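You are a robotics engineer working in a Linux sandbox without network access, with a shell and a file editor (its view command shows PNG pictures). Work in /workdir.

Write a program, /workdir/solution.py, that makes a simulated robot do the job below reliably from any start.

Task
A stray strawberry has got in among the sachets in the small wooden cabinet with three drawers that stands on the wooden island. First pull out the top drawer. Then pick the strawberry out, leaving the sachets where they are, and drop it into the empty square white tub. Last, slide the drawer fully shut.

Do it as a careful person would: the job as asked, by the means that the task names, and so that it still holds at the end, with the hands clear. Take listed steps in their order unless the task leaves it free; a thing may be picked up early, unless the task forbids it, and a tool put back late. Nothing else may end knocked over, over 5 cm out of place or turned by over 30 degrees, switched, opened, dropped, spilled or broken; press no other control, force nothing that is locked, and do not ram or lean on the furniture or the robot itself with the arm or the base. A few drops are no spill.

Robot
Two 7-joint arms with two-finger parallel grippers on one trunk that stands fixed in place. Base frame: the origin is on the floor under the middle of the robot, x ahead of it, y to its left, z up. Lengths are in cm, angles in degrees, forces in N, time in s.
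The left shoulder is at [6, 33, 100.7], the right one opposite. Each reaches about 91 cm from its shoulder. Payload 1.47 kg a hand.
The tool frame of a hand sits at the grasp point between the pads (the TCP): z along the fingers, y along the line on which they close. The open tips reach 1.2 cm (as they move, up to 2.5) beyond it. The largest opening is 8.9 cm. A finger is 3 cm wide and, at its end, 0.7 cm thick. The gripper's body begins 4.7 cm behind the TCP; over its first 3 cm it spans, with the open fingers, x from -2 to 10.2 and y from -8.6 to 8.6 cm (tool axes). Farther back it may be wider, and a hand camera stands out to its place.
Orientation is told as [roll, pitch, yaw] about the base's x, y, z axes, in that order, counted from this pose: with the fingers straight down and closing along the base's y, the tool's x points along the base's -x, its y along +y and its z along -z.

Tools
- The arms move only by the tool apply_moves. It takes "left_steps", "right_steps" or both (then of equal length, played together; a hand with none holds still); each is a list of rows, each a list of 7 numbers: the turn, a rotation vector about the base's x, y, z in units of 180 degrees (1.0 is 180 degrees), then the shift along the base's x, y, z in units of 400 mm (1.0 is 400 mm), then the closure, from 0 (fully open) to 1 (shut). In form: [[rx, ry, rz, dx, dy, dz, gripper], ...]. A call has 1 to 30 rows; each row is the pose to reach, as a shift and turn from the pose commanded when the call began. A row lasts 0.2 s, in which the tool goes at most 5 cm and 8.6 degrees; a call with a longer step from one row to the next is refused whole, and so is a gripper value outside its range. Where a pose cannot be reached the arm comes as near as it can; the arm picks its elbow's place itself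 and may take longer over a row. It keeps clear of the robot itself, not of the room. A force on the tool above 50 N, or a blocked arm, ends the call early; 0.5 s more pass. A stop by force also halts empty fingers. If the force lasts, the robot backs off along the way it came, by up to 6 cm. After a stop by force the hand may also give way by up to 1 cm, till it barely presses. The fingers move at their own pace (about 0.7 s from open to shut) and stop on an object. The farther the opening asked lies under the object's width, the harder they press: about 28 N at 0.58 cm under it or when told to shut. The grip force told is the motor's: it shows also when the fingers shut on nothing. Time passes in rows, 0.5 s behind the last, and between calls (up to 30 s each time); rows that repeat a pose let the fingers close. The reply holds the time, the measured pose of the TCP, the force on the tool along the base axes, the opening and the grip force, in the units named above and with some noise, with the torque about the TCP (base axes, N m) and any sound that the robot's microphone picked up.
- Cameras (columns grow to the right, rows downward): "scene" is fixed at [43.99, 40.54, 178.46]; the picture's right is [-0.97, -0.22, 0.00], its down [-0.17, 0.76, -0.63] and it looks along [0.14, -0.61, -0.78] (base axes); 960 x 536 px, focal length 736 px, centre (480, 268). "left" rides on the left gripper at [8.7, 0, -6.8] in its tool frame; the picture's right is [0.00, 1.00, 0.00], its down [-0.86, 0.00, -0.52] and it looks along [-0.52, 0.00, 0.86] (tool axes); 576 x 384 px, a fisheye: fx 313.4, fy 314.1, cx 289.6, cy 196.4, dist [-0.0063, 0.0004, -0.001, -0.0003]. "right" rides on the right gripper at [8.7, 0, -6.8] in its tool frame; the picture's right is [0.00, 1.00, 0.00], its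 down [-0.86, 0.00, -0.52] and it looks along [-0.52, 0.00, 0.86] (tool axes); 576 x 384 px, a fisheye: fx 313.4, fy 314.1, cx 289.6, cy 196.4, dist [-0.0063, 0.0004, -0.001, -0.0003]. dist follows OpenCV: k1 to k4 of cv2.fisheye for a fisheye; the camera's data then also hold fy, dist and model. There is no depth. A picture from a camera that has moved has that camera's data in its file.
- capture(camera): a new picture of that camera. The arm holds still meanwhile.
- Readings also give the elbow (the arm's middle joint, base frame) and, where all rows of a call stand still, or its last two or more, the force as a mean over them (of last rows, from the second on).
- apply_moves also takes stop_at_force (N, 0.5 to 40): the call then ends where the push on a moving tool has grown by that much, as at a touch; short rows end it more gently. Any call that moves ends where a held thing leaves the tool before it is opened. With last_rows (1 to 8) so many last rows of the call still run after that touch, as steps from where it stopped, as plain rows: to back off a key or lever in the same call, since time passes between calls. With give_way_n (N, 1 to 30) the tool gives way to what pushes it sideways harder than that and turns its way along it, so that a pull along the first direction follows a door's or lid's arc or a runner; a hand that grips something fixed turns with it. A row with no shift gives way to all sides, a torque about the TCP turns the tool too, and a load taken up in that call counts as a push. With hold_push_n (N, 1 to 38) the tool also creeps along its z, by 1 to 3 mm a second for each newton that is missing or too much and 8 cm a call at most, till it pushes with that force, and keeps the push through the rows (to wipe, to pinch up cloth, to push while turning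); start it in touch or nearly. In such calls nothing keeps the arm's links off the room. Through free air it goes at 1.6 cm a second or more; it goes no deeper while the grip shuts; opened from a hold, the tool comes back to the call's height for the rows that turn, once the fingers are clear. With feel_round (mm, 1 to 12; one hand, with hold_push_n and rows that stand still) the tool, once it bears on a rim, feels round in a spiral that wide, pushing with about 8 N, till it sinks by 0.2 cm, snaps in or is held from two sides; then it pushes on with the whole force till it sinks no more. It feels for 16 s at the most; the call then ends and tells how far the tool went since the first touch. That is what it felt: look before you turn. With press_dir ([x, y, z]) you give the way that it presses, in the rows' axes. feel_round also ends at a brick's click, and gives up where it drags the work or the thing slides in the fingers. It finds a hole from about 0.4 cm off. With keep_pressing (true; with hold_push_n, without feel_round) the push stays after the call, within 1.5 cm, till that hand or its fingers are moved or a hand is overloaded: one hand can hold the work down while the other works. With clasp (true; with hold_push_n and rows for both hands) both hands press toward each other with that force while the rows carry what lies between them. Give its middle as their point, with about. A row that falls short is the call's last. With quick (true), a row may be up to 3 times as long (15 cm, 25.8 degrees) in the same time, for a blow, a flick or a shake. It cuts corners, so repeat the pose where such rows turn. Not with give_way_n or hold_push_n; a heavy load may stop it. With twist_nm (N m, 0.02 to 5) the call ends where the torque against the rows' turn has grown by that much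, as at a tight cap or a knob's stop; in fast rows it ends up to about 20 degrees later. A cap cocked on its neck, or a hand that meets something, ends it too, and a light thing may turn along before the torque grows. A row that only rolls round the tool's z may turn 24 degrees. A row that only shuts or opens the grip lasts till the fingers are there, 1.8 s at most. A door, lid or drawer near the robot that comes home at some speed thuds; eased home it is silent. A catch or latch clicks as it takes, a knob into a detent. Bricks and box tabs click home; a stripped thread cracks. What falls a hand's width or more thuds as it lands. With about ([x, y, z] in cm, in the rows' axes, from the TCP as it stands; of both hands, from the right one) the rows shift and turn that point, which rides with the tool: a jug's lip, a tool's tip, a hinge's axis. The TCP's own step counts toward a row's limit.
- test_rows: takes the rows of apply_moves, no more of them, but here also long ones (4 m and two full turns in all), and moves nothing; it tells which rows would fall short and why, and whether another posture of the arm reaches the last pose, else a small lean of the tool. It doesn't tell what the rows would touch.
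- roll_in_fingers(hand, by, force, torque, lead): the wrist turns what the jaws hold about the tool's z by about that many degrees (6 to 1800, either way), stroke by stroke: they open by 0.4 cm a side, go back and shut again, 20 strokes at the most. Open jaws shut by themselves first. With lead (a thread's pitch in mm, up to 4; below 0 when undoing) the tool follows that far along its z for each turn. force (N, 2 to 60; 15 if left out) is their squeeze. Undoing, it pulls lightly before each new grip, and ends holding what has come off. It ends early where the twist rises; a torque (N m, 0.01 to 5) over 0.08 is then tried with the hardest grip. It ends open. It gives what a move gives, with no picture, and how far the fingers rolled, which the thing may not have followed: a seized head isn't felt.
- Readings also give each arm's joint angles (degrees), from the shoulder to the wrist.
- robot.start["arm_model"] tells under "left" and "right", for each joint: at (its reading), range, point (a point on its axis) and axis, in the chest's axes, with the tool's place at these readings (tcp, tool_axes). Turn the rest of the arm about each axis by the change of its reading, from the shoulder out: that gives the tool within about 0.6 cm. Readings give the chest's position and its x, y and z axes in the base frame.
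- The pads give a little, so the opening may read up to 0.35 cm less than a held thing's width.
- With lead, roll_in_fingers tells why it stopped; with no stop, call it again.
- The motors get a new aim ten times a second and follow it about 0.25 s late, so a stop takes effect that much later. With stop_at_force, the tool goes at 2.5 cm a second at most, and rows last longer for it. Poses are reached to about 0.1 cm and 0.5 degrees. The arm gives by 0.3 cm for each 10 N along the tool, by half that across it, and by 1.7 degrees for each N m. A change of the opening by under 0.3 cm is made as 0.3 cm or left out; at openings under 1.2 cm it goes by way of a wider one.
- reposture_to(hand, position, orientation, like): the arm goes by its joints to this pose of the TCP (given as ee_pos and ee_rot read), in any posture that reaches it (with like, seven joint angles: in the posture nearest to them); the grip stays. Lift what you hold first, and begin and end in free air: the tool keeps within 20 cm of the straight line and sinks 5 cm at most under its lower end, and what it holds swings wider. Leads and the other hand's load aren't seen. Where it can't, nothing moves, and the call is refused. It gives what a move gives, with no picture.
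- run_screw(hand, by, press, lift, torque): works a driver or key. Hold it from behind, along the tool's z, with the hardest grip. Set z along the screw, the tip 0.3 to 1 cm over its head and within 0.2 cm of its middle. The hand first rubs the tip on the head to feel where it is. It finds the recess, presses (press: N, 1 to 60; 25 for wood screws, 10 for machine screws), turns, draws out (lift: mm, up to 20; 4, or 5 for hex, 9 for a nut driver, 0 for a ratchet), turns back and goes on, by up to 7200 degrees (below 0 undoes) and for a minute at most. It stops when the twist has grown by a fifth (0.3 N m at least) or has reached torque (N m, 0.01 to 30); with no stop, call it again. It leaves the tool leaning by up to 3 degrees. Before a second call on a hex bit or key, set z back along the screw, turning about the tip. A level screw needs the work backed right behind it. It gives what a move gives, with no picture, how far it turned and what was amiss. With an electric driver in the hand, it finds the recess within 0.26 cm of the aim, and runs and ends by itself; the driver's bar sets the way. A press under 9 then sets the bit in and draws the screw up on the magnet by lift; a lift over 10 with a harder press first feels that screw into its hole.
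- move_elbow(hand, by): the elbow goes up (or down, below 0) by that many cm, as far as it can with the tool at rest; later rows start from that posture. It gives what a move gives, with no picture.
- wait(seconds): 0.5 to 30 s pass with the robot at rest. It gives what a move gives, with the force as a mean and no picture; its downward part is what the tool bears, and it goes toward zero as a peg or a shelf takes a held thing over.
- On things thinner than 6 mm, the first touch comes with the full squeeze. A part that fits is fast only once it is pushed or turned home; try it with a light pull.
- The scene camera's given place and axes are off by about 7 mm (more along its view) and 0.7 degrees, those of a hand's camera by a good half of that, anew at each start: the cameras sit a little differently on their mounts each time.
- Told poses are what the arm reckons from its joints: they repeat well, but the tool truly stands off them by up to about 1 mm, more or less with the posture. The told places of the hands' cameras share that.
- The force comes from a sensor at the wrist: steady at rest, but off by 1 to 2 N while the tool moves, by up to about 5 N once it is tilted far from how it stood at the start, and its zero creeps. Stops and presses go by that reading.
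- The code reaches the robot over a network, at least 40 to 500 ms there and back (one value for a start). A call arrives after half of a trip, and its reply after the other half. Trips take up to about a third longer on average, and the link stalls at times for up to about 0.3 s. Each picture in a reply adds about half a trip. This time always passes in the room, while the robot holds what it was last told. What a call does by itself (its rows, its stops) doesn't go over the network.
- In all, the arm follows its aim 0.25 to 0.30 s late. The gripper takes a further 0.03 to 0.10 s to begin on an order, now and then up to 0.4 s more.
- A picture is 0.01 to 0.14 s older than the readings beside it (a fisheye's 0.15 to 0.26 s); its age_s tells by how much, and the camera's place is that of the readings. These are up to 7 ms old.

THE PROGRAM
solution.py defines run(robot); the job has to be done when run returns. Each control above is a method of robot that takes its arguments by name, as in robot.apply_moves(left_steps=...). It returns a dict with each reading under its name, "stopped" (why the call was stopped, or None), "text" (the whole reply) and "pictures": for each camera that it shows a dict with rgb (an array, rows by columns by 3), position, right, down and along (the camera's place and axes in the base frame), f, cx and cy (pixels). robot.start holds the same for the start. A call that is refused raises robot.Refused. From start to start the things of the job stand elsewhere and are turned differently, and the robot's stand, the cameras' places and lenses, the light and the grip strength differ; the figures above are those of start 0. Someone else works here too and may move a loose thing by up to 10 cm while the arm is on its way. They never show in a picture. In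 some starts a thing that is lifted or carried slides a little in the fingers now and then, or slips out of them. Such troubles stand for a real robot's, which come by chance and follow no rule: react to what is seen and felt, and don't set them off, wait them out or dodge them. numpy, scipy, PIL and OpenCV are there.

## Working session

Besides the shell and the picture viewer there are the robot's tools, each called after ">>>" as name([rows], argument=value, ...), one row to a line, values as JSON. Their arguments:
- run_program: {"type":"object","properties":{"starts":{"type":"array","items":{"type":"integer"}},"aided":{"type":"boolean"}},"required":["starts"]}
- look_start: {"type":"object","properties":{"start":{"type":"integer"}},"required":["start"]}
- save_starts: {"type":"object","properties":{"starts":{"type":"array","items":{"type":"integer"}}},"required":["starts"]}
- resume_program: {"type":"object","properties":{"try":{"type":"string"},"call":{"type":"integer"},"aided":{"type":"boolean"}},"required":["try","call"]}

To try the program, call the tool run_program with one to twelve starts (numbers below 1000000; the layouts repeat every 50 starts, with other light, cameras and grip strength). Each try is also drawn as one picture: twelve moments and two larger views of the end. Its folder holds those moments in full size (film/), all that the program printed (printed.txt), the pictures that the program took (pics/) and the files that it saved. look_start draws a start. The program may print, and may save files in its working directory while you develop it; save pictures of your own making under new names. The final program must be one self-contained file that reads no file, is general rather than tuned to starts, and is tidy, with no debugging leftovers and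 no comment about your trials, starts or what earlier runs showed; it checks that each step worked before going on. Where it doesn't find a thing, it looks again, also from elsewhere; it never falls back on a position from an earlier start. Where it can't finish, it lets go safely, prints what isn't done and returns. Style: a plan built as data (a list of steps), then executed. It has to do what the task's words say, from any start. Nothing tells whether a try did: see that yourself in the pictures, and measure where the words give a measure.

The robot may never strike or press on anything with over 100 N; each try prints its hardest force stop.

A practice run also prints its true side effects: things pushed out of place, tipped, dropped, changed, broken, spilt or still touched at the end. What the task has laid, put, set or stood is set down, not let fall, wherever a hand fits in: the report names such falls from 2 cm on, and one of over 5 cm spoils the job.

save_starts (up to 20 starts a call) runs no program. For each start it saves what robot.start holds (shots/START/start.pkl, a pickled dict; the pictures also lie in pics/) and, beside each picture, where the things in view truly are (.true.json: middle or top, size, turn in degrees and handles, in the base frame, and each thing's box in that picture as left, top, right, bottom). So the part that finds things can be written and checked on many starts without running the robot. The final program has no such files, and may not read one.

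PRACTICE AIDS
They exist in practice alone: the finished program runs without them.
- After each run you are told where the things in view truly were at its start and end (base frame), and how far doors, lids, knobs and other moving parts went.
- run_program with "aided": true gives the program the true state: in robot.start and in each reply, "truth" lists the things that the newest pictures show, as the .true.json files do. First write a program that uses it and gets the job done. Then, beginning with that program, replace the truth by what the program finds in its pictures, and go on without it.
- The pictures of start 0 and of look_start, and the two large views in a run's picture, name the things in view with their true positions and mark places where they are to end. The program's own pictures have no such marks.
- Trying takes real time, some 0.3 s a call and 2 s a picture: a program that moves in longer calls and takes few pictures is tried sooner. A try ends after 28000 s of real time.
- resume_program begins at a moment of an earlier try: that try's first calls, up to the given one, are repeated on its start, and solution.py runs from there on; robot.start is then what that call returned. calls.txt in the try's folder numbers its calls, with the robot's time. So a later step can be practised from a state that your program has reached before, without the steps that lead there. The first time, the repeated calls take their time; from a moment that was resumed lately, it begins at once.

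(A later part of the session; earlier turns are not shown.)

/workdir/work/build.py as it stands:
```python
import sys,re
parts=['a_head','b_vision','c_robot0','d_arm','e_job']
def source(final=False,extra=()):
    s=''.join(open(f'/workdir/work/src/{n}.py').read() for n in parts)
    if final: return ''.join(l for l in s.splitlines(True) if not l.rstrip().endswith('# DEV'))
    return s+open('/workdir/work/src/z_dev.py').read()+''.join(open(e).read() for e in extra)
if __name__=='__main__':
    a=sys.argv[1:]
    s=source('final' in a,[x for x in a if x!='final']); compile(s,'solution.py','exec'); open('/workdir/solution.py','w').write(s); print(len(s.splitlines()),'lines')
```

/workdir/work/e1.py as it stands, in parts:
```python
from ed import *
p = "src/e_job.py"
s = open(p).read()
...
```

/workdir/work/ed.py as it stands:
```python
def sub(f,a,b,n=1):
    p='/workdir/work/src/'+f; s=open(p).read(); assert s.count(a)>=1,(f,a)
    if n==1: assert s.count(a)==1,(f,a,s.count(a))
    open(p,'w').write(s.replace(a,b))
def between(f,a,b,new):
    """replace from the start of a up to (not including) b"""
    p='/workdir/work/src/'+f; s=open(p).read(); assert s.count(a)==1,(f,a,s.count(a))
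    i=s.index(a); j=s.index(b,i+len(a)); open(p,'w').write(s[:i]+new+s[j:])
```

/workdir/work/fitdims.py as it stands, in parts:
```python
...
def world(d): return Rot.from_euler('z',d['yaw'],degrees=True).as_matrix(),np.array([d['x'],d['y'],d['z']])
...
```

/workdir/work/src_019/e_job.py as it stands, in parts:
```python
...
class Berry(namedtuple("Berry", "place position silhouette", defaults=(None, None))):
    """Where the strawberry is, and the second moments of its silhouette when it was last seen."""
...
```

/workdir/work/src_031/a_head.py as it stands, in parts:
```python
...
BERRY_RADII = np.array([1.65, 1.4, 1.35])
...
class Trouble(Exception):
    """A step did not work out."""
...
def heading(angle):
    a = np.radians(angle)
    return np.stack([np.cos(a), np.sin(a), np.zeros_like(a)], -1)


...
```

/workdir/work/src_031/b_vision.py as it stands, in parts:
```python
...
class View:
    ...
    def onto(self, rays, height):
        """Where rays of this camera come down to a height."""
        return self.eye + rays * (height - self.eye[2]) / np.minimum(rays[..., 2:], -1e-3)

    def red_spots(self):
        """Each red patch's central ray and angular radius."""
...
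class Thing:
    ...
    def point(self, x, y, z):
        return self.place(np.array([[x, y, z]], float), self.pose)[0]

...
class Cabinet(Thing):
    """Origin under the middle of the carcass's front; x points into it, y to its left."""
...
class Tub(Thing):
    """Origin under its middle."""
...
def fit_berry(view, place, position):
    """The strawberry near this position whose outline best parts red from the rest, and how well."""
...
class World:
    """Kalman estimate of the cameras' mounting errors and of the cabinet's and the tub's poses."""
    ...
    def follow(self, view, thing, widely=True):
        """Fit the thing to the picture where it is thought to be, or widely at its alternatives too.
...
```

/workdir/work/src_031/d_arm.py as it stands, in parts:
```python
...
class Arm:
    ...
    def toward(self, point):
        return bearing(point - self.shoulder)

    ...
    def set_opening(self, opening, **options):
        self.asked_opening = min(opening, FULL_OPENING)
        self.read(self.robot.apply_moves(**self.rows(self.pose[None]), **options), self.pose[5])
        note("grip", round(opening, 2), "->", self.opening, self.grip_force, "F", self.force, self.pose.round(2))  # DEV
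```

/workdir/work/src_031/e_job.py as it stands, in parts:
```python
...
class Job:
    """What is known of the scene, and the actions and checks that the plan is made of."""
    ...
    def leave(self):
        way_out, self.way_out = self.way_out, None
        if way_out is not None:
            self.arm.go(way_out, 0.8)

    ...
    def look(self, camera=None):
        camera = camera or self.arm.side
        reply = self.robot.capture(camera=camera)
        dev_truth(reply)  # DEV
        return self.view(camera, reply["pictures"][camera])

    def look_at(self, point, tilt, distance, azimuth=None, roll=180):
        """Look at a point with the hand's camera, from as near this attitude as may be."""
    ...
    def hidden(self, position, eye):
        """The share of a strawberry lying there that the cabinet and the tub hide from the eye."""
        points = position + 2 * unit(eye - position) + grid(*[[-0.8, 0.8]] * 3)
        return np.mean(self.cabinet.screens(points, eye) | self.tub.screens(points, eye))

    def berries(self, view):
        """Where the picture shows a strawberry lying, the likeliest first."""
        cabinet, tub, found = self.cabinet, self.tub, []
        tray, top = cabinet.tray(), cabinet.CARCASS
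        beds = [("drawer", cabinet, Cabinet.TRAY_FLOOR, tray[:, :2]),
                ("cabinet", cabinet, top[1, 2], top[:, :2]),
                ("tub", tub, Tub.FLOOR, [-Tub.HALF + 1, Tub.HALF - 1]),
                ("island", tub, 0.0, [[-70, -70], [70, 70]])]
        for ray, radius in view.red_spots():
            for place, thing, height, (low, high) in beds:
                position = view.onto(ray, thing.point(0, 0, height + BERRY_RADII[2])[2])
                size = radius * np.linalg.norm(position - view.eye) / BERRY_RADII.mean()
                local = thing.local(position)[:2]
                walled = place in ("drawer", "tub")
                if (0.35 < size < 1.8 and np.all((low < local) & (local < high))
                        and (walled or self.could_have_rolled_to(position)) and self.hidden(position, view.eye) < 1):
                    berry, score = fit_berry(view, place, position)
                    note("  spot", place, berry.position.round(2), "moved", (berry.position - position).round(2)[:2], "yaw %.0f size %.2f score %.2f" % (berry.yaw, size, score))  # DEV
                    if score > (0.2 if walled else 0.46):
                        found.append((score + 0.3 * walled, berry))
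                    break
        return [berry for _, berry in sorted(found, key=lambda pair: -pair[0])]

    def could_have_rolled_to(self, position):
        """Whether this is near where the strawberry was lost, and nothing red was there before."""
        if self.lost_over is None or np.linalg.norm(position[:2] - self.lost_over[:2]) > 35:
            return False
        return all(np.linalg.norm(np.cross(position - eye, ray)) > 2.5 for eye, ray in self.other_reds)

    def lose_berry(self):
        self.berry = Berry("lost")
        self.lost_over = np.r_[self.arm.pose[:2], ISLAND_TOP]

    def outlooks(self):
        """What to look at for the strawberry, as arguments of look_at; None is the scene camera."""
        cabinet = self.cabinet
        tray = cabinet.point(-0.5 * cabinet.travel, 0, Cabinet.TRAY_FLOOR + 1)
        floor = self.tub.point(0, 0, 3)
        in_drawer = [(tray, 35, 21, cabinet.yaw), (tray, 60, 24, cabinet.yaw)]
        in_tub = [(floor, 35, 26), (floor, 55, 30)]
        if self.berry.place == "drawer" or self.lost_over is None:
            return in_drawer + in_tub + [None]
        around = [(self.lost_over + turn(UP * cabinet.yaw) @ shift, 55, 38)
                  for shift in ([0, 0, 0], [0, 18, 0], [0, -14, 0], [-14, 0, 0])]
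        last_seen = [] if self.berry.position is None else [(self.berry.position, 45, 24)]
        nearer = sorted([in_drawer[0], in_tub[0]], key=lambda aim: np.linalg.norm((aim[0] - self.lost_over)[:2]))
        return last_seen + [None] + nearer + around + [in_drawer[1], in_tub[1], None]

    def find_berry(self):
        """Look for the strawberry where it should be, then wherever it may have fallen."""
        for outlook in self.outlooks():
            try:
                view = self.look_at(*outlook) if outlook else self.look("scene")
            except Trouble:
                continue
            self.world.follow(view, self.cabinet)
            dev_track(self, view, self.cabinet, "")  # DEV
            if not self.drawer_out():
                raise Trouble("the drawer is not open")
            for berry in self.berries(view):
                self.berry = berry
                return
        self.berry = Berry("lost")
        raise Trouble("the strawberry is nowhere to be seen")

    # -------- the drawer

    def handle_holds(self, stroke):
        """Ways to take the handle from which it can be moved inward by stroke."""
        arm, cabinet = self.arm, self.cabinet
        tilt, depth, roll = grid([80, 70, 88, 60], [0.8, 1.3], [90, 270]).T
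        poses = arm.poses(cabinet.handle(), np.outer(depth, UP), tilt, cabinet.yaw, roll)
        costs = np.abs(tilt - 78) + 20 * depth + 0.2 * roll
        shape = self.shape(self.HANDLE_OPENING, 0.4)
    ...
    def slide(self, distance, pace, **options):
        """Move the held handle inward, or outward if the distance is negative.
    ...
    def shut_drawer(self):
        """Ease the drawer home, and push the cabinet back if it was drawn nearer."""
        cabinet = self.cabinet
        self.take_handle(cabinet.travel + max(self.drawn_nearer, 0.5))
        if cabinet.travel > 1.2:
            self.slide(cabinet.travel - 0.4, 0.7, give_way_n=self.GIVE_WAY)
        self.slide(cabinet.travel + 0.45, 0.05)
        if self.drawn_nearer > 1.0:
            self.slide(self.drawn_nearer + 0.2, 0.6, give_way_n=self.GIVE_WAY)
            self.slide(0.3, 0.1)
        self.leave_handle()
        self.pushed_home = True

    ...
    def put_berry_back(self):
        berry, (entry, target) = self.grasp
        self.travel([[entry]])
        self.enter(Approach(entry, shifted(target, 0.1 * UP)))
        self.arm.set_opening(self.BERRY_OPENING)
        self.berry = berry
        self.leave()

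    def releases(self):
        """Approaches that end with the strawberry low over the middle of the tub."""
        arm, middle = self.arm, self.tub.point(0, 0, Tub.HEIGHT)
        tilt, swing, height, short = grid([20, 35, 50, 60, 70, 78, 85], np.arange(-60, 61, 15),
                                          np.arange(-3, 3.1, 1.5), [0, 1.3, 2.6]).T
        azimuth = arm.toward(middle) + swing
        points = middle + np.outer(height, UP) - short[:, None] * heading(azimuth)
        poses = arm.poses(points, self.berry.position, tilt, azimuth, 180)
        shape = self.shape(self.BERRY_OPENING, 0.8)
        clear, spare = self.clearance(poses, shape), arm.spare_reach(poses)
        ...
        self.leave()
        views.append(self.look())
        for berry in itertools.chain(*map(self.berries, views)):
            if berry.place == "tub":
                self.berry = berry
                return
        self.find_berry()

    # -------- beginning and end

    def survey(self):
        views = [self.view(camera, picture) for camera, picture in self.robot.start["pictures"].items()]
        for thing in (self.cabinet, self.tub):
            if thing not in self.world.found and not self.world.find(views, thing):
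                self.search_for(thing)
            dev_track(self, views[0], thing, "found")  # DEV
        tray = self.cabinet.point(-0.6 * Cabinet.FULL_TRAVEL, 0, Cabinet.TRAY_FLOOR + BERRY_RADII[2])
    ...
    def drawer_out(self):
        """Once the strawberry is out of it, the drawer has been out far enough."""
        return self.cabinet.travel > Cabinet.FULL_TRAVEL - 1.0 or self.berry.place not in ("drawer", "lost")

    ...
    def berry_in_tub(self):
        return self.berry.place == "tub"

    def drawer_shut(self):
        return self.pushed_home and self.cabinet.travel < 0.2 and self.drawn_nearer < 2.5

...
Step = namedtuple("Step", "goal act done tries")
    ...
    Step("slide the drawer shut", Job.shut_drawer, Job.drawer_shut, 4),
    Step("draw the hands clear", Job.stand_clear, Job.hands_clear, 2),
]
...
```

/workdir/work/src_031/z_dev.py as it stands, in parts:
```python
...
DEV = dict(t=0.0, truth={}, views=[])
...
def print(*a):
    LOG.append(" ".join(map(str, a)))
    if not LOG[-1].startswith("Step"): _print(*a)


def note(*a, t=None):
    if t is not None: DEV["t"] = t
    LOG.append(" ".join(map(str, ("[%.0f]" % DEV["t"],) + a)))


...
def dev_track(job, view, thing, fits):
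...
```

View /workdir/runs/031_start58/film.png

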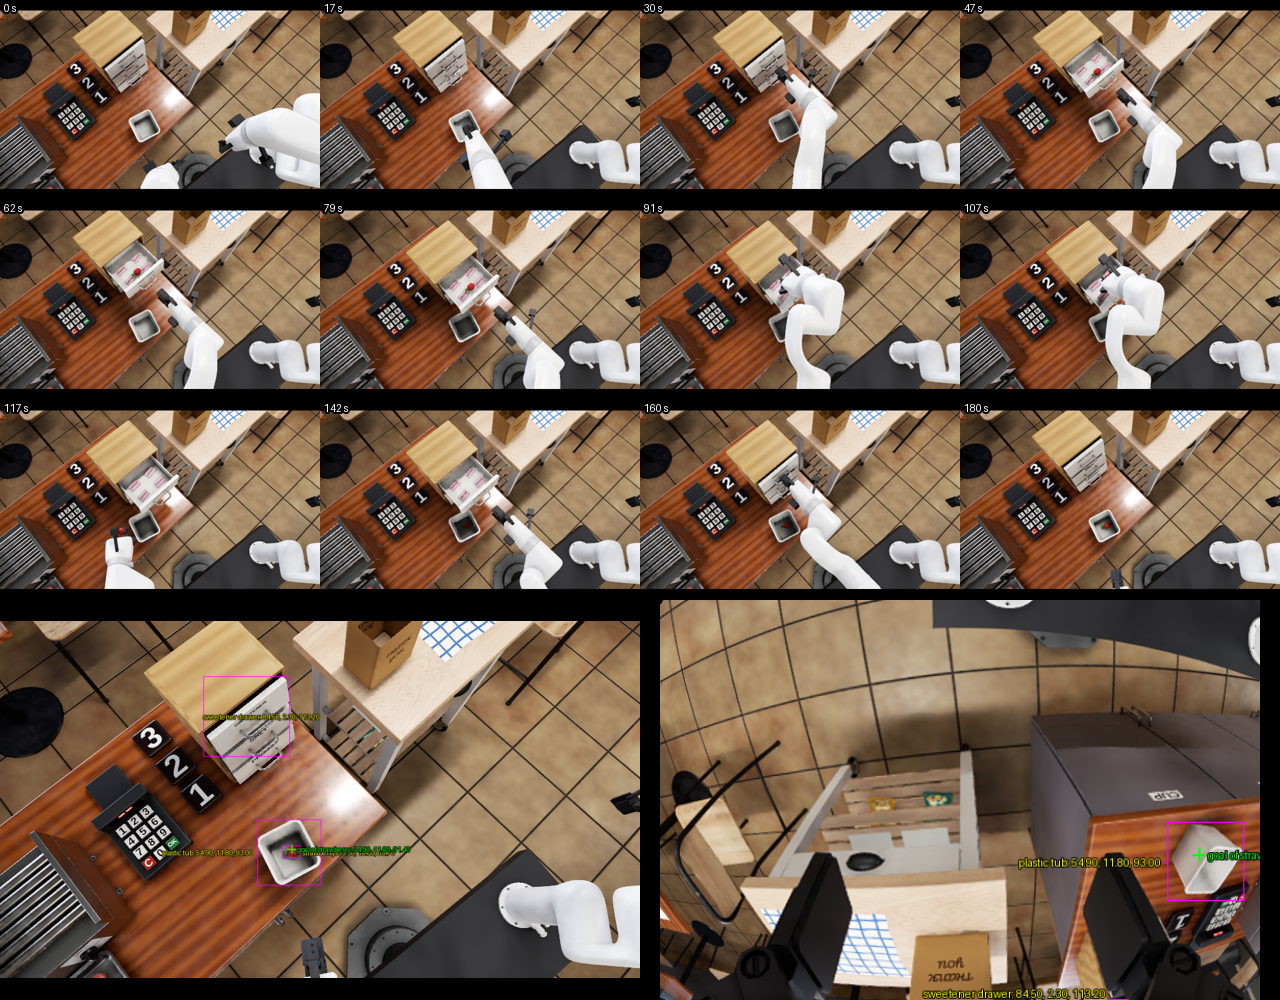

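```bash
cd /workdir/runs && for s in 54 60 77 50 63; do grep -A9 "Step: slide" 031_start$s/log.txt | grep -v approach | tail -5 | sed 's/\[ *-*[0-9]*\. [-0-9. ]*\] F/F/' | cut -c1-220; grep -A14 "Step: slide" 031_start$s/log.txt | grep "see #" | tail -1; echo; done; grep -c thud 01[789]*/log.txt 030*/log.txt | tr '\n' ' '
```

```text
[90] move right [ 62.8 -17.3 114.2  79.7  -7.4 -95.3] -> [-0.04 -0.03 -0.01 -0.13 -0.27  0.  ] F [1.1 0.1 0.9] grip 4.03 0.1 None []
[90] grip 0.0 -> 0.76 28.0 F [1.2 0.1 0.9] [ 62.86 -17.29 114.13  79.84  -7.57 -95.32]
[95] move right [ 74.1 -18.3 114.1  79.8  -7.6 -95.3] -> [-0.14  0.04  0.06  0.1  -0.01  0.  ] F [-3.5  0.6  0.9] grip 0.76 28.1 None []
[100] move right [ 75.  -18.4 114.2  79.9  -7.6 -95.3] -> [-0.08 -0.01  0.14  0.1   0.01 -0.08] F [-5.7  0.5  0.6] grip 0.76 28.0 None ['heard: thud']
[100] grip 4.0 -> 4.0 0.1 F [1.1 0.3 0.8] [ 74.93 -18.42 114.35  79.94  -7.58 -95.32]
[104]   see #17 right cabinet True [0.96, 5.3] [ 79.85 -18.81  -5.26  -0.02  -0.  ] 

[88] move right [  50.    -8.1  115.4   78.1  -17.2 -102.4] -> [-0.01 -0.01  0.03  0.18 -0.13 -0.06] F [-0.2  0.3 -0.5] grip 4.0 0.0 None []
[88]   see #15 right cabinet True [0.27, -2.7, 0.68, 1.9] [ 74.82 -10.39  -4.67  -0.01  11.98] 
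[90] move right [ 50.8  -8.4 115.4  79.7  -6.5 -94.7] -> [-0.02 -0.   -0.06 -0.41 -0.12 -0.21] F [-0.2  0.3 -0.4] grip 4.0 0.1 None []
[90]   see #16 right cabinet True [0.65, 1.7, 0.9, 4.4] [74.82 -9.59 -3.94 -0.01 11.96] 
[95] move right [ 57.7  -8.4 114.2  79.7  -6.5 -94.7] -> [-0.04  0.03  0.04  0.07 -0.32 -0.23] F [-0.3  0.3 -0.6] grip 4.0 0.0 None []
[90]   see #16 right cabinet True [0.65, 1.7, 0.9, 4.4] [74.82 -9.59 -3.94 -0.01 11.96] 

[86] move right [ 40.9   3.1 115.5  79.8   6.1 -85.6] -> [-0.03  0.01  0.01  0.02 -0.2  -0.25] F [-3.5  2.6  0.2] grip 3.99 0.2 None []
[88] move right [ 41.8  -8.8 115.5  79.8   6.1 -85.6] -> [ 0.01  0.03 -0.06  0.02 -0.2  -0.25] F [-3.2  2.4  0.3] grip 3.99 0.1 None []
[88]   see #14 right cabinet False [0.22, -3.3, 0.22, -3.3] [65.8  -6.99  4.36  0.01 11.95] 
[88]   see #14 right cabinet ('find', True) [0.88, 4.9] [ 69.35 -10.    -0.32   0.01  11.94] 
[91] move right [ 45.3  -9.9 115.5  80.   -0.4 -90.3] -> [ 0.02 -0.03  0.07  0.1   0.23  0.47] F [-3.2  2.1  0. ] grip 3.99 0.0 None []
[91]   see #16 right cabinet True [0.92, 4.9] [ 69.36 -10.01  -0.37   0.02  11.95] 

[100] move right [ 59.7  -7.5 114.3  80.    1.2 -89.2] -> [ 0.02  0.01  0.02 -0.    0.11 -0.03] F [-1.  -4.9 -0.9] grip 4.04 0.0 None []
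[100] grip 0.0 -> 0.76 27.8 F [-1.1 -5.1 -0.9] [ 59.84  -7.61 114.24  79.99   1.37 -88.92]
[106] move right [ 71.3  -7.4 114.2  80.    1.4 -88.9] -> [-0.17  0.02  0.   -0.09 -0.58 -0.32] F [-3.6 -4.  -0.8] grip 0.76 28.0 None []
[111] move right [ 72.2  -7.4 114.2  79.9   0.8 -89.2] -> [-0.22  0.02  0.14  0.1  -0.3  -0.12] F [-8.1 -5.1 -0.3] grip 0.76 27.9 None []
[111] grip 4.0 -> 4.0 0.1 F [-0.6 -4.8 -0.7] [ 71.96  -7.4  114.35  79.9    0.48 -89.35]
[116]   see #17 right cabinet True [0.95, 4.7] [76.84 -7.18  0.73  0.01  0.  ] 

[93] move right [ 45.1   0.2 115.4  79.9   4.1 -87.1] -> [-0.01 -0.03  0.06 -0.12  0.38  0.38] F [1.1 0.5 0.2] grip 4.03 0.0 None []
[93]   see #14 right cabinet False [0.26, -2.8, 0.26, -2.8] [68.86  1.38  2.9  -0.02 11.7 ] 
[93]   see #14 right cabinet ('find', True) [0.97, 5.3] [70.61 -1.45  2.64 -0.02 11.69] 
[97] move right [ 46.8  -2.5 115.4  79.9   3.7 -87.4] -> [ 0.01  0.05 -0.06 -0.1   0.05  0.14] F [1.2 0.9 0.4] grip 4.03 0.0 None []
[97]   see #16 right cabinet True [0.75, 2.8, 0.88, 4.4] [70.68 -1.65  2.49 -0.02 11.71] 
[97]   see #16 right cabinet True [0.75, 2.8, 0.88, 4.4] [70.68 -1.65  2.49 -0.02 11.71] 

018_start10/log.txt:0 018_start12/log.txt:0 018_start13/log.txt:0 018_start14/log.txt:0 018_start15/log.txt:0 018_start17/log.txt:0 018_start18/log.txt:0 018_start19/log.txt:0 018_start21/log.txt:0 018_start29/log.txt:0 018_start4/log.txt:0 018_start7/log.txt:0 019_start20/log.txt:0 019_start23/log.txt:0 019_start24/log.txt:1 019_start25/log.txt:0 019_start26/log.txt:0 019_start27/log.txt:0 019_start28/log.txt:1 019_start50/log.txt:1 019_start65/log.txt:1 019_start68/log.txt:0 019_start69/log.txt:0 019_start79/log.txt:0 030_start1/log.txt:1 030_start12/log.txt:0 030_start17/log.txt:1 030_start2/log.txt:1 030_start25/log.txt:0 030_start3/log.txt:1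 030_start7/log.txt:2 030_start9/log.txt:1 
```

```bash
cd /workdir/runs && grep -A22 "def shut_drawer" 018_start10/solution.py; grep -h -i "heard\|thud" 01[678]*/*.txt | head -5; grep "note(\"move" 018_start10/solution.py | cut -c1-400; tail -8 031_start54/calls.txt | cut -c1-300
```

```text
    def shut_drawer(self):
        """Ease the drawer home, and push the cabinet back if it was drawn nearer."""
        cabinet = self.cabinet
        self.take_handle(cabinet.travel + max(self.drawn_nearer, 0.5))
        if cabinet.travel > 1.2:
            self.slide(cabinet.travel - 0.4, 0.7)
        self.slide(cabinet.travel + 0.4, 0.04)
        if self.drawn_nearer > 0.5:
            self.slide(self.drawn_nearer + 0.2, 0.5)
        self.leave_handle()
        self.pushed_home = True

    # -------- the strawberry

    def grasps(self, berry):
        """Clear poses at which the fingers lie on both sides of the strawberry, and their costs."""
        arm = self.arm
        ahead = self.cabinet.yaw if berry.place == "drawer" else arm.toward(berry.position)
        swings = [0, -7, 7, -15, 15, -30, 30, -50, 50, -70, 70, -90, 90]
        tilt, swing, roll, aside = grid(np.r_[0:30:2.5, 30:71:5], swings, [180, 0], [0, 0.4, 0.8]).T
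        headroom = BERRY_RADIUS - Cabinet.SACHET_THICKNESS - 0.12
        sin, cos = np.sin(np.radians(tilt)), np.cos(np.radians(tilt))
        depth = (headroom - (FINGER_HALF_WIDTH - aside) * sin) / cos
[310] move right [ 74.5  -7.6 114.2  80.    1.6 -88.6] -> [-0.47  0.06 -0.01  0.11 -0.28 -0.2 ] [  46.   19.  -28.   93. -112.   17.   35.] F [-1.2 -0.1  0.7] grip 0.78 25.3 stopped in row 13 (right hand): the force on the tool changed by as much as was asked; the commanded pose now lies on the row's line, as far along as the tool got ['heard: thud']
[129] move right [ 72.7  -3.6 114.1  80.    8.3 -83.5] -> [-0.46 -0.01 -0.01  0.1   0.01  0.  ] [  51.   29.  -17.   93.   63.  -32. -135.] F [-1.4 -0.7  0.3] grip 0.77 27.3 stopped in row 14 (right hand): the force on the tool changed by as much as was asked; the commanded pose now lies on the row's line, as far along as the tool got ['heard: thud']
[134] move right [ 72.1  -5.  114.2  79.5   2.4 -88. ] -> [-0.36  0.06  0.03 -0.01  0.44  0.22] [ -12.   19.   46.   99. -117.   35.   22.] F [4.2 3.2 0.2] grip 0.76 28.6 stopped in row 14 (right hand): the force on the tool changed by as much as was asked; the commanded pose now lies on the row's line, as far along as the tool got ['heard: thud']
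[128] move left [ 70.2   3.2 114.3  79.7   8.2  96. ] -> [-0.46 -0.04  0.    0.    0.    0.  ] [-86. -51.  91. 105. -31.  -2.  -7.] F [-0.1 -3.2 -2. ] grip 0.77 28.1 stopped in row 12 (left hand): the force on the tool changed by as much as was asked; the commanded pose now lies on the row's line, as far along as the tool got ['heard: thud']
[131] move left [ 69.3   0.7 114.2  79.9   8.5  96.3] -> [-0.54 -0.08 -0.02  0.   -0.02  0.08] [-83. -58.  92. 105.   2.   0. -32.] F [-0.1 -2.3 -2.6] grip 0.76 21.8 stopped in row 12 (left hand): the force on the tool changed by as much as was asked; the commanded pose now lies on the row's line, as far along as the tool got ['heard: thud']
            note("move", self.side, goal.round(1), "->", (self.pose - goal).round(2), self.angles.round(), "F", self.force, "grip", self.opening, self.grip_force, reply["stopped"], [l for l in reply["text"].split("\n") if l.startswith("heard") or "reach" in l], t=reply["time_s"])  # DEV
53 91.1 s apply_moves
54 95.2 s apply_moves
55 100.0 s apply_moves
56 101.4 s apply_moves
57 104.0 s apply_moves
58 104.2 s capture
59 104.4 s test_rows
60 108.0 s apply_moves
```

```bash
cd /workdir/work && python3 - <<'EOF'
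from ed import *
sub('e_job.py','self.slide(cabinet.travel + 0.45, 0.05)','self.slide(cabinet.travel + 0.45, 0.036)')
EOF
cat > x5.py <<'EOF'


_run2 = run
FAKE = {}
_find, _releases = World.find, Job.releases
def find(self, views, thing, near=None):
    if FAKE["blind"].get(thing.name, 0) > 0:
        FAKE["blind"][thing.name] -= 1; print("FAKE blind", thing.name); return False
    return _find(self, views, thing, near)
def releases(self):
    if FAKE.pop("back", None):
        print("FAKE no release"); return iter(())
    return _releases(self)
World.find, Job.releases = find, releases


def run(robot):
    FAKE["blind"] = dict(cabinet=2, tub=2); FAKE["back"] = True
    _run2(robot)
EOF
python3 build.py x5.py
```

```text
1568 lines
```

>>> run_program(starts=[52,56,71,62,76], aided=true)

```text
start 52: the program ran to its end; ended at 320 s after 224 calls; force stops 0; side effects: none; picture: runs/032_start52/film.png
truly, at the start (base frame, cm): sweetener drawer middle [78.1, -8.7, 113.2], slid to 0.0 (shut 0.0, open 12.0); strawberry middle [79.5, -8.7, 112.4], turned -90.0 degrees; plastic tub middle [65.9, 0.2, 93.0], turned 97.0 degrees
truly, at the end (base frame, cm): sweetener drawer middle [66.2, -8.7, 113.2], slid to 11.98 (shut 0.0, open 12.0); strawberry middle [62.3, 0.5, 89.8], turned -81.0 degrees; plastic tub middle [65.9, 0.1, 93.0], turned 97.0 degrees; sweetener sachet middle [67.0, -13.4, 111.3], turned -86.0 degrees; sweetener sachet middle [67.0, -4.2, 111.3], turned -80.0 degrees; sweetener sachet middle [73.1, -13.2, 111.3], turned -79.0 degrees; sweetener sachet middle [73.0, -4.2, 111.3], turned -84.0 degrees
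truly, parts that move: sweetener drawer slides from 0 (shut) to 120 (open) mm: 0 at the start, 0 to 119.8 on the way, 119.8 at the end; salt drawer slides from 0 (shut) to 120 (open) mm: 0 at the start, 0 to 0 on the way, 0 at the end; pepper drawer slides from 0 (shut) to 120 (open) mm: 0 at the start, 0 to 0 on the way, 0 at the end; call key slides from 0 (shut) to 3 (open) mm: -0 at the start, -0 to -0 on the way, -0 at the end; 9 key slides from 0 (shut) to 3 (open) mm: -0 at the start, -0 to -0 on the way, -0 at the end; 6 key slides from 0 (shut) to 3 (open) mm: -0 at the start, -0 to -0 on the way, -0 at the end; 0 key slides from 0 (shut) to 3 (open) mm: -0 at the start, -0 to -0 on the way, -0 at the end; 3 key slides from 0 (shut) to 3 (open) mm: -0 at the start, -0 to -0 on the way, -0 at the end
FAKE blind cabinet
FAKE blind cabinet
FAKE blind tub
FAKE blind tub
FAKE no release
Trouble: the right hand cannot reach the tub
Trouble: the strawberry is nowhere to be seen
Trouble: the strawberry is nowhere to be seen
Trouble: the strawberry is nowhere to be seen
Trouble: the strawberry is nowhere to be seen
Trouble: the strawberry is nowhere to be seen
Not done: pick the strawberry out; drop the strawberry into the tub; slide the drawer shut
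cpu 16.9

start 56: the program ran to its end; ended at 215 s after 97 calls; force stops 0; side effects: none; picture: runs/032_start56/film.png
truly, at the start (base frame, cm): sweetener drawer middle [93.7, -7.0, 113.2], slid to 0.0 (shut 0.0, open 12.0); strawberry middle [95.1, -7.0, 112.4], turned -89.0 degrees; plastic tub middle [68.8, 26.0, 93.0], turned -74.0 degrees
truly, at the end (base frame, cm): sweetener drawer middle [93.1, -8.4, 113.2], slid to 0.0 (shut 0.0, open 12.0); strawberry middle [69.7, 27.0, 89.7], turned -43.0 degrees; plastic tub middle [68.8, 26.0, 93.0], turned -74.0 degrees
truly, parts that move: sweetener drawer slides from 0 (shut) to 120 (open) mm: 0 at the start, 0 to 120 on the way, 0 at the end; salt drawer slides from 0 (shut) to 120 (open) mm: 0 at the start, 0 to 0 on the way, 0 at the end; pepper drawer slides from 0 (shut) to 120 (open) mm: 0 at the start, 0 to 0 on the way, 0 at the end; call key slides from 0 (shut) to 3 (open) mm: -0 at the start, -0 to -0 on the way, -0 at the end; 9 key slides from 0 (shut) to 3 (open) mm: -0 at the start, -0 to -0 on the way, -0 at the end; 6 key slides from 0 (shut) to 3 (open) mm: -0 at the start, -0 to -0 on the way, -0 at the end; 0 key slides from 0 (shut) to 3 (open) mm: -0 at the start, -0 to -0 on the way, -0 at the end; 3 key slides from 0 (shut) to 3 (open) mm: -0 at the start, -0 to -0 on the way, -0 at the end
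FAKE blind cabinet
FAKE blind cabinet
FAKE blind tub
FAKE blind tub
FAKE no release
Trouble: the right hand cannot reach the tub
The job is done.
cpu 8.2

start 71: the program ran to its end; ended at 163 s after 87 calls; force stops 0; side effects: none; picture: runs/032_start71/film.png
truly, at the start (base frame, cm): sweetener drawer middle [57.4, -73.6, 113.2], slid to 0.0 (shut 0.0, open 12.0); strawberry middle [58.3, -74.7, 112.4], turned -140.0 degrees; plastic tub middle [58.6, -30.8, 93.0], turned -55.0 degrees
truly, at the end (base frame, cm): sweetener drawer middle [57.3, -73.6, 113.2], slid to 0.01 (shut 0.0, open 12.0); strawberry middle [60.4, -31.0, 89.7], turned -88.0 degrees; plastic tub middle [58.6, -30.8, 93.0], turned -55.0 degrees; sweetener sachet middle [54.5, -77.2, 111.3], turned -135.0 degrees; sweetener sachet middle [61.4, -71.4, 111.3], turned -130.0 degrees; salt drawer middle [57.3, -73.6, 102.6], slid to 0.0 (shut 0.0, open 12.0)
truly, parts that move: sweetener drawer slides from 0 (shut) to 120 (open) mm: 0 at the start, 0 to 119.5 on the way, 0.1 at the end; salt drawer slides from 0 (shut) to 120 (open) mm: 0 at the start, 0 to 0 on the way, 0 at the end; pepper drawer slides from 0 (shut) to 120 (open) mm: 0 at the start, 0 to 0 on the way, 0 at the end; call key slides from 0 (shut) to 3 (open) mm: -0 at the start, -0 to -0 on the way, -0 at the end; 9 key slides from 0 (shut) to 3 (open) mm: -0 at the start, -0 to -0 on the way, -0 at the end; 6 key slides from 0 (shut) to 3 (open) mm: -0 at the start, -0 to -0 on the way, -0 at the end; 0 key slides from 0 (shut) to 3 (open) mm: -0 at the start, -0 to -0 on the way, -0 at the end; 3 key slides from 0 (shut) to 3 (open) mm: -0 at the start, -0 to -0 on the way, -0 at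 the end
FAKE blind cabinet
FAKE blind cabinet
FAKE blind tub
FAKE blind tub
FAKE no release
Trouble: the right hand cannot reach the tub
The job is done.
cpu 8.2

start 62: the program ran to its end; ended at 145 s after 81 calls; force stops 0; side effects: none; picture: runs/032_start62/film.png
truly, at the start (base frame, cm): sweetener drawer middle [82.3, -10.8, 113.2], slid to 0.0 (shut 0.0, open 12.0); strawberry middle [83.7, -10.8, 112.4], turned -86.0 degrees; plastic tub middle [61.5, 27.5, 93.0], turned 115.0 degrees
truly, at the end (base frame, cm): sweetener drawer middle [82.3, -10.8, 113.2], slid to 0.01 (shut 0.0, open 12.0); strawberry middle [63.5, 28.2, 89.7], turned -18.0 degrees; plastic tub middle [61.5, 27.5, 93.0], turned 115.0 degrees
truly, parts that move: sweetener drawer slides from 0 (shut) to 120 (open) mm: 0 at the start, 0 to 119.3 on the way, 0.1 at the end; salt drawer slides from 0 (shut) to 120 (open) mm: 0 at the start, 0 to 0 on the way, 0 at the end; pepper drawer slides from 0 (shut) to 120 (open) mm: 0 at the start, 0 to 0 on the way, 0 at the end; call key slides from 0 (shut) to 3 (open) mm: -0 at the start, -0 to -0 on the way, -0 at the end; 9 key slides from 0 (shut) to 3 (open) mm: -0 at the start, -0 to -0 on the way, -0 at the end; 6 key slides from 0 (shut) to 3 (open) mm: -0 at the start, -0 to -0 on the way, -0 at the end; 0 key slides from 0 (shut) to 3 (open) mm: -0 at the start, -0 to -0 on the way, -0 at the end; 3 key slides from 0 (shut) to 3 (open) mm: -0 at the start, -0 to -0 on the way, -0 at the end
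FAKE blind cabinet
FAKE blind cabinet
FAKE blind tub
FAKE blind tub
FAKE no release
Trouble: the right hand cannot reach the tub
The job is done.
cpu 7.1

start 76: the program ran to its end; ended at 181 s after 87 calls; force stops 0; side effects: none; picture: runs/032_start76/film.png
truly, at the start (base frame, cm): sweetener drawer middle [79.3, -7.6, 113.2], slid to 0.0 (shut 0.0, open 12.0); strawberry middle [80.7, -7.5, 112.4], turned -85.0 degrees; plastic tub middle [63.6, -4.3, 93.0], turned -117.0 degrees
truly, at the end (base frame, cm): sweetener drawer middle [79.3, -7.5, 113.2], slid to 0.0 (shut 0.0, open 12.0); strawberry middle [61.5, -4.8, 89.8], turned -84.0 degrees; plastic tub middle [63.6, -4.4, 93.0], turned -117.0 degrees
truly, parts that move: sweetener drawer slides from 0 (shut) to 120 (open) mm: 0 at the start, 0 to 118.1 on the way, 0 at the end; salt drawer slides from 0 (shut) to 120 (open) mm: 0 at the start, 0 to 0 on the way, 0 at the end; pepper drawer slides from 0 (shut) to 120 (open) mm: 0 at the start, 0 to 0 on the way, 0 at the end; call key slides from 0 (shut) to 3 (open) mm: -0 at the start, -0 to -0 on the way, -0 at the end; 9 key slides from 0 (shut) to 3 (open) mm: -0 at the start, -0 to -0 on the way, -0 at the end; 6 key slides from 0 (shut) to 3 (open) mm: -0 at the start, -0 to -0 on the way, -0 at the end; 0 key slides from 0 (shut) to 3 (open) mm: -0 at the start, -0 to -0 on the way, -0 at the end; 3 key slides from 0 (shut) to 3 (open) mm: -0 at the start, -0 to -0 on the way, -0 at the end
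FAKE blind cabinet
FAKE blind cabinet
FAKE blind tub
FAKE blind tub
FAKE no release
Trouble: the right hand cannot reach the tub
The job is done.
cpu 7.3
```

```bash
cd /workdir/work && cat t_show.py; grep -n "see #\|Step\|spot\|approach\|Trouble" ../runs/032_start52/log.txt | sed -n 20,60p | cut -c1-150
```

```text
import sys,pickle
from build import source
exec(source()); print=_print
ims=[]
for a in sys.argv[1:]:
    run,ks=a.split(':'); V=pickle.load(open(f'/workdir/runs/{run}/views.pkl','rb'))
    for k in ks.split(','):
        d=V[int(k.rstrip('m'))]; p=dict(d['picture']); p['rgb']=im=cv2.imdecode(p['rgb'],1)
        if k.endswith('m'):
            v=View(d['camera'],p,d['balls']); im=np.dstack([(v.looks['red']*255).astype(np.uint8)]*3)
        im=cv2.resize(im,(360,240),interpolation=cv2.INTER_AREA); cv2.putText(im,k,(4,16),0,0.5,(0,255,0)); ims.append(im)
while len(ims)%4: ims.append(0*ims[0])
cv2.imwrite('z.png',np.vstack([np.hstack(ims[i:i+4]) for i in range(0,len(ims),4)])[...,::-1])
53:[90]   see #14 scene cabinet True [0.93, 4.7] [75.18 -8.8   0.17  0.09 11.84] handle err [ 0.29 -0.05  0.09] travel true 11.98 berry [67.6, -8.8, 1
54:Step: pick the strawberry out
56:[94]   see #15 right cabinet  [0.97, 4.1] [75.08 -8.65  0.38  0.09 11.91] handle err [0.13 0.04 0.09] travel true 11.98 berry [67.6, -8.8, 112.4]
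57:[94]   spot drawer [ 67.54  -8.89 112.54] moved [0. 0.] yaw 90 size 1.07 score 0.83
60:[94] approach [  67.7   -8.9  114.6   20.     0.1 -179.6] spare 3.1 clear 0.66
62:[99]   see #16 right cabinet  [0.95, 3.3] [75.07 -8.64  0.37  0.08 11.89] handle err [0.13 0.05 0.08] travel true 11.98 berry [67.6, -8.8, 112.4]
63:[99]   spot drawer [ 67.49  -8.91 112.53] moved [-0.  0.] yaw 90 size 1.07 score 0.78
65:[106]   see #17 right cabinet  [0.87, 1.8] [75.09 -8.64  0.38  0.08 11.89] handle err [0.15 0.05 0.08] travel true 11.98 berry [67.6, -8.8, 112.4]
66:[106]   spot drawer [ 67.58  -9.01 112.53] moved [ 0.   -0.05] yaw 90 size 1.05 score 0.75
72:Step: drop the strawberry into the tub
73:[114]   see #18 scene tub True [0.98, 3.0] [ 66.03   0.19 -82.53   0.02   0.  ] err [ 0.13 -0.01]
74:[114] approach [  64.2    0.2  101.9   85.    -1.6 -181.1] spare 22.5 clear 2.03
75:[114] approach [  64.2    0.2  101.9   85.    -1.6 -181.1] spare 22.5 clear 2.03
79:[124]   see #19 right tub True [0.84, 1.7, 0.84, 1.7] [ 66.04   0.16 -82.68  -0.03   0.  ] err [ 0.14 -0.04]
81:[130]   see #20 right tub None [0.84, 1.7, 0.84, 1.7] [ 66.04   0.16 -82.68  -0.03   0.  ] err [ 0.14 -0.04]
84:[136]   see #23 scene cabinet  [0.95, 5.5] [75.09 -8.64  0.39  0.07 11.89] handle err [0.16 0.05 0.07] travel true 11.98 berry [62.3, 0.5, 89.8]
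86:[140]   see #24 right cabinet  [0.89, 2.9] [75.09 -8.64  0.35  0.09 11.9 ] handle err [0.14 0.06 0.09] travel true 11.98 berry [62.3, 0.5, 89.8]
89:[145]   see #25 right cabinet  [0.93, 3.7] [75.09 -8.63  0.34  0.09 11.9 ] handle err [0.14 0.07 0.09] travel true 11.98 berry [62.3, 0.5, 89.8]
91:[149]   see #26 right cabinet  [0.51, 0.1, 0.97, 2.7] [75.08 -8.64  0.35  0.09 11.73] handle err [0.3  0.06 0.09] travel true 11.98 berry [62.3, 0.
92:[149]   spot tub [62.23  0.48 89.81] moved [-0.97 -0.21] yaw 80 size 0.70 score -0.12
94:[152]   see #27 right cabinet  [0.79, 2.3, 0.88, 3.1] [75.26 -8.82  0.35  0.09 11.73] handle err [ 0.49 -0.11  0.09] travel true 11.98 berry [62.3,
96:[156]   see #28 right cabinet  [0.78, 2.7, 0.91, 3.9] [75.32 -8.64  0.43  0.09 11.74] handle err [0.52 0.04 0.09] travel true 11.98 berry [62.3, 0.
98:[160]   see #29 right cabinet  [0.93, 3.6] [75.33 -8.65  0.45  0.09 11.74] handle err [0.54 0.02 0.09] travel true 11.98 berry [62.3, 0.5, 89.8]
100:[164]   see #30 right cabinet  [0.43, -0.6, 0.92, 3.9] [75.26 -8.64  0.4   0.08 12.02] handle err [0.19 0.04 0.08] travel true 11.98 berry [62.3, 
103:[169]   see #31 right cabinet  [0.8, 2.5, 0.8, 2.5] [75.3  -8.65  0.39  0.07 12.05] handle err [0.2  0.04 0.07] travel true 11.98 berry [62.3, 0.5
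104:[169]   spot island [84.51  5.71 89.32] moved [ 1.05 -0.84] yaw 160 size 0.39 score -0.15
105:[169]   see #32 scene cabinet  [0.93, 5.2] [75.28 -8.64  0.38  0.07 12.02] handle err [0.21 0.05 0.07] travel true 11.98 berry [62.3, 0.5, 89.8]
106:Trouble: the strawberry is nowhere to be seen
108:[169]   see #33 scene cabinet True [0.95, 5.4] [75.14 -8.63  0.41  0.07 11.87] handle err [0.22 0.05 0.07] travel true 11.98 berry [62.3, 0.5, 89.
109:Step: pick the strawberry out
110:[169]   see #34 scene cabinet  [0.95, 5.4] [75.14 -8.63  0.41  0.07 11.86] handle err [0.23 0.05 0.07] travel true 11.98 berry [62.3, 0.5, 89.8]
112:[176]   see #35 right cabinet  [0.66, 1.2, 1.0, 3.8] [75.37 -8.65  0.37  0.08 11.72] handle err [0.6  0.04 0.08] travel true 11.98 berry [62.3, 0.
115:[182]   see #36 right cabinet  [0.78, 2.4, 0.92, 3.6] [75.11 -8.64  0.3   0.08 11.83] handle err [0.23 0.08 0.08] travel true 11.98 berry [62.3, 0
117:[186]   see #37 right cabinet  [0.85, 2.0, 0.97, 2.7] [74.49 -8.67  0.3   0.08 11.13] handle err [0.31 0.05 0.08] travel true 11.98 berry [62.3, 0
118:[186]   spot tub [62.2   0.39 89.81] moved [-0.99 -0.28] yaw 70 size 0.69 score -0.13
120:[189]   see #38 right cabinet  [0.57, 0.6, 0.88, 2.9] [75.17 -8.73  0.32  0.08 11.82] handle err [ 0.3  -0.02  0.08] travel true 11.98 berry [62.3
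122:[193]   see #39 right cabinet  [0.82, 3.1, 0.96, 4.4] [75.32 -8.59  0.41  0.08 11.82] handle err [0.45 0.09 0.08] travel true 11.98 berry [62.3, 0
124:[197]   see #40 right cabinet  [0.94, 3.7] [75.32 -8.62  0.47  0.08 11.81] handle err [0.46 0.05 0.08] travel true 11.98 berry [62.3, 0.5, 89.8]
126:[201]   see #41 right cabinet  [0.87, 3.4, 0.93, 4.0] [75.08 -8.66  0.41  0.08 11.82] handle err [0.21 0.03 0.08] travel true 11.98 berry [62.3, 0
129:[206]   see #42 right cabinet  [0.63, 1.1, 0.83, 2.8] [75.29 -8.67  0.38  0.08 11.73] handle err [0.51 0.02 0.08] travel true 11.98 berry [62.3, 0
130:[206]   see #43 scene cabinet  [0.93, 5.2] [75.25 -8.66  0.38  0.08 11.78] handle err [0.42 0.04 0.08] travel true 11.98 berry [62.3, 0.5, 89.8]
```

```bash
cd /workdir/work && python3 t_show.py 032_start52:19,20,21,22,23,24,25,26,27,28,29,31
```

```text
(no output)
```

View /workdir/work/z.png

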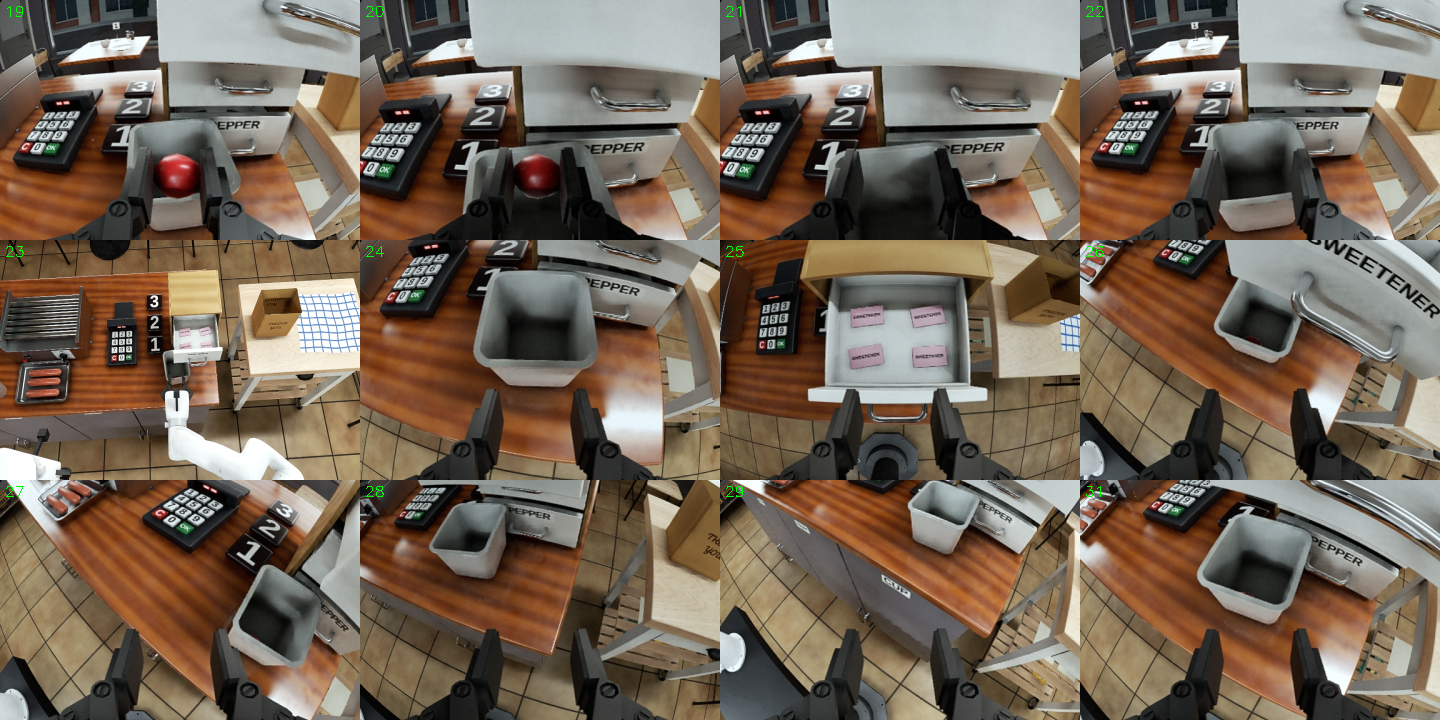

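```bash
cd /workdir/work && python3 - <<'EOF'
from ed import *
f='e_job.py'
between(f,'    def berries(self, view):','    def lose_berry(self):','''    def berries(self, view):
        """Where the picture shows a strawberry lying, the likeliest first. In the tub a glimpse will do."""
        cabinet, tub, found = self.cabinet, self.tub, []
        tray, top = cabinet.tray(), cabinet.CARCASS
        beds = [("drawer", cabinet, Cabinet.TRAY_FLOOR, tray[:, :2], 0.2),
                ("cabinet", cabinet, top[1, 2], top[:, :2], 0.46),
                ("tub", tub, Tub.FLOOR, [-Tub.HALF + 1, Tub.HALF - 1], -0.2),
                ("island", tub, 0.0, [[-70, -70], [70, 70]], 0.46)]
        for ray, radius in view.red_spots():
            for place, thing, height, (low, high), least_score in beds:
                position = view.onto(ray, thing.point(0, 0, height + BERRY_RADII[2])[2])
                size = radius * np.linalg.norm(position - view.eye) / BERRY_RADII.mean()
                local = thing.local(position)[:2]
                if (0.35 < size < 1.8 and np.all((low < local) & (local < high))
                        and self.could_lie(place, position) and self.hidden(position, view.eye) < 1):
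                    berry, score = fit_berry(view, place, position)
                    note("  spot", place, berry.position.round(2), "moved", (berry.position - position).round(2)[:2], "yaw %.0f size %.2f score %.2f" % (berry.yaw, size, score))  # DEV
                    if score > least_score:
                        found.append((score - least_score, berry))
                    break
        return [berry for _, berry in sorted(found, key=lambda pair: -pair[0])]

    def could_lie(self, place, position):
        """In the open the strawberry can only lie near where it was lost, where nothing red was before."""
        if self.lost_over is None:
            return place == "drawer"
        return place in ("drawer", "tub") or (
            np.linalg.norm(position[:2] - self.lost_over[:2]) < 35
            and all(np.linalg.norm(np.cross(position - eye, ray)) > 2.5 for eye, ray in self.other_reds))

''')
sub(f,'''        floor = self.tub.point(0, 0, 3)
''','''        floor = self.tub.point(0, 0, 3)
        by_near_wall = floor - 3 * heading(self.arm.toward(floor))
''')
sub(f,'''        in_tub = [(floor, 35, 26), (floor, 55, 30)]
        if self.berry.place == "drawer" or self.lost_over is None:
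            return in_drawer + in_tub + [None]
''','''        in_tub = [(by_near_wall, 35, 26), (floor, 55, 30)]
        if self.berry.place == "drawer" or self.lost_over is None:
            return in_drawer + [None]
''')
between(f,'''        self.arm.set_opening(self.BERRY_OPENING)
        self.lose_berry()
''','    # -------- beginning and end','''        self.arm.set_opening(self.BERRY_OPENING)
        self.lose_berry()
        views = [self.look()]
        self.leave()
        views.append(self.look())
        for berry in itertools.chain(*map(self.berries, views)):
            if berry.place == "tub":
                self.berry = berry
                return
        # Under the open drawer part of the tub's floor is out of sight: it is looked at again later.
        self.berry = self.look_for_berry() or Berry("tub")

''')
between(f,'    def find_berry(self):','    # -------- the drawer','''    def look_for_berry(self):
        """Look for the strawberry where it should be, then wherever it may have fallen."""
        for outlook in self.outlooks():
            try:
                view = self.look_at(*outlook) if outlook else self.look("scene")
            except Trouble:
                continue
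            self.world.follow(view, self.cabinet)
            dev_track(self, view, self.cabinet, "")  # DEV
            if not self.drawer_out():
                raise Trouble("the drawer is not open")
            for berry in self.berries(view):
                return berry
        return None

    def find_berry(self):
        self.berry = self.look_for_berry() or Berry("lost")
        if self.berry.place == "lost":
            raise Trouble("the strawberry is nowhere to be seen")

''')
sub(f,'''    def drawer_shut(self):
''','''    def berry_seen_in_tub(self):
        return self.berry_in_tub() and self.berry.position is not None

    def drawer_shut(self):
''')
sub(f,'''    Step("draw the hands clear"''','''    Step("see the strawberry lie in the tub", Job.find_berry, Job.berry_seen_in_tub, 2),
    Step("draw the hands clear"''')
EOF
python3 build.py && grep -n "" ../runs/032_start52/calls.txt | sed -n 68,84p
```

```text
1559 lines
68:68 132.3 s capture
69:69 135.7 s apply_moves
70:70 136.0 s capture
71:71 136.6 s capture
72:72 137.2 s test_rows
73:73 139.6 s apply_moves
74:74 139.9 s capture
75:75 140.6 s test_rows
76:76 142.8 s apply_moves
77:77 145.2 s apply_moves
78:78 145.6 s capture
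79:79 146.2 s test_rows
80:80 148.8 s apply_moves
81:81 149.1 s capture
82:82 149.9 s test_rows
83:83 152.2 s apply_moves
84:84 152.5 s capture
```

```bash
cd /workdir/work && python3 - <<'EOF'
from ed import *
f='e_job.py'
sub(f,'''        # Under the open drawer part of the tub's floor is out of sight: it is looked at again later.
        self.berry = self.look_for_berry() or Berry("tub")
''','''        self.check_drop()

    def check_drop(self):
        """Unless it is seen, the strawberry is taken to lie in a hidden corner of the tub for now."""
        self.berry = self.look_for_berry() or Berry("tub")
''')
sub(f,'Job.find_berry, Job.berry_seen_in_tub','Job.check_drop, Job.berry_seen_in_tub')
EOF
cat > x6.py <<'EOF'


_berries = Job.berries
def berries(self, view):
    found = _berries(self, view)
    if not self.pushed_home and any(b.place == "tub" for b in found):
        print("FAKE unseen in view", view.number); return []
    return found
Job.berries = berries
EOF
python3 build.py x6.py
```

```text
1571 lines
```

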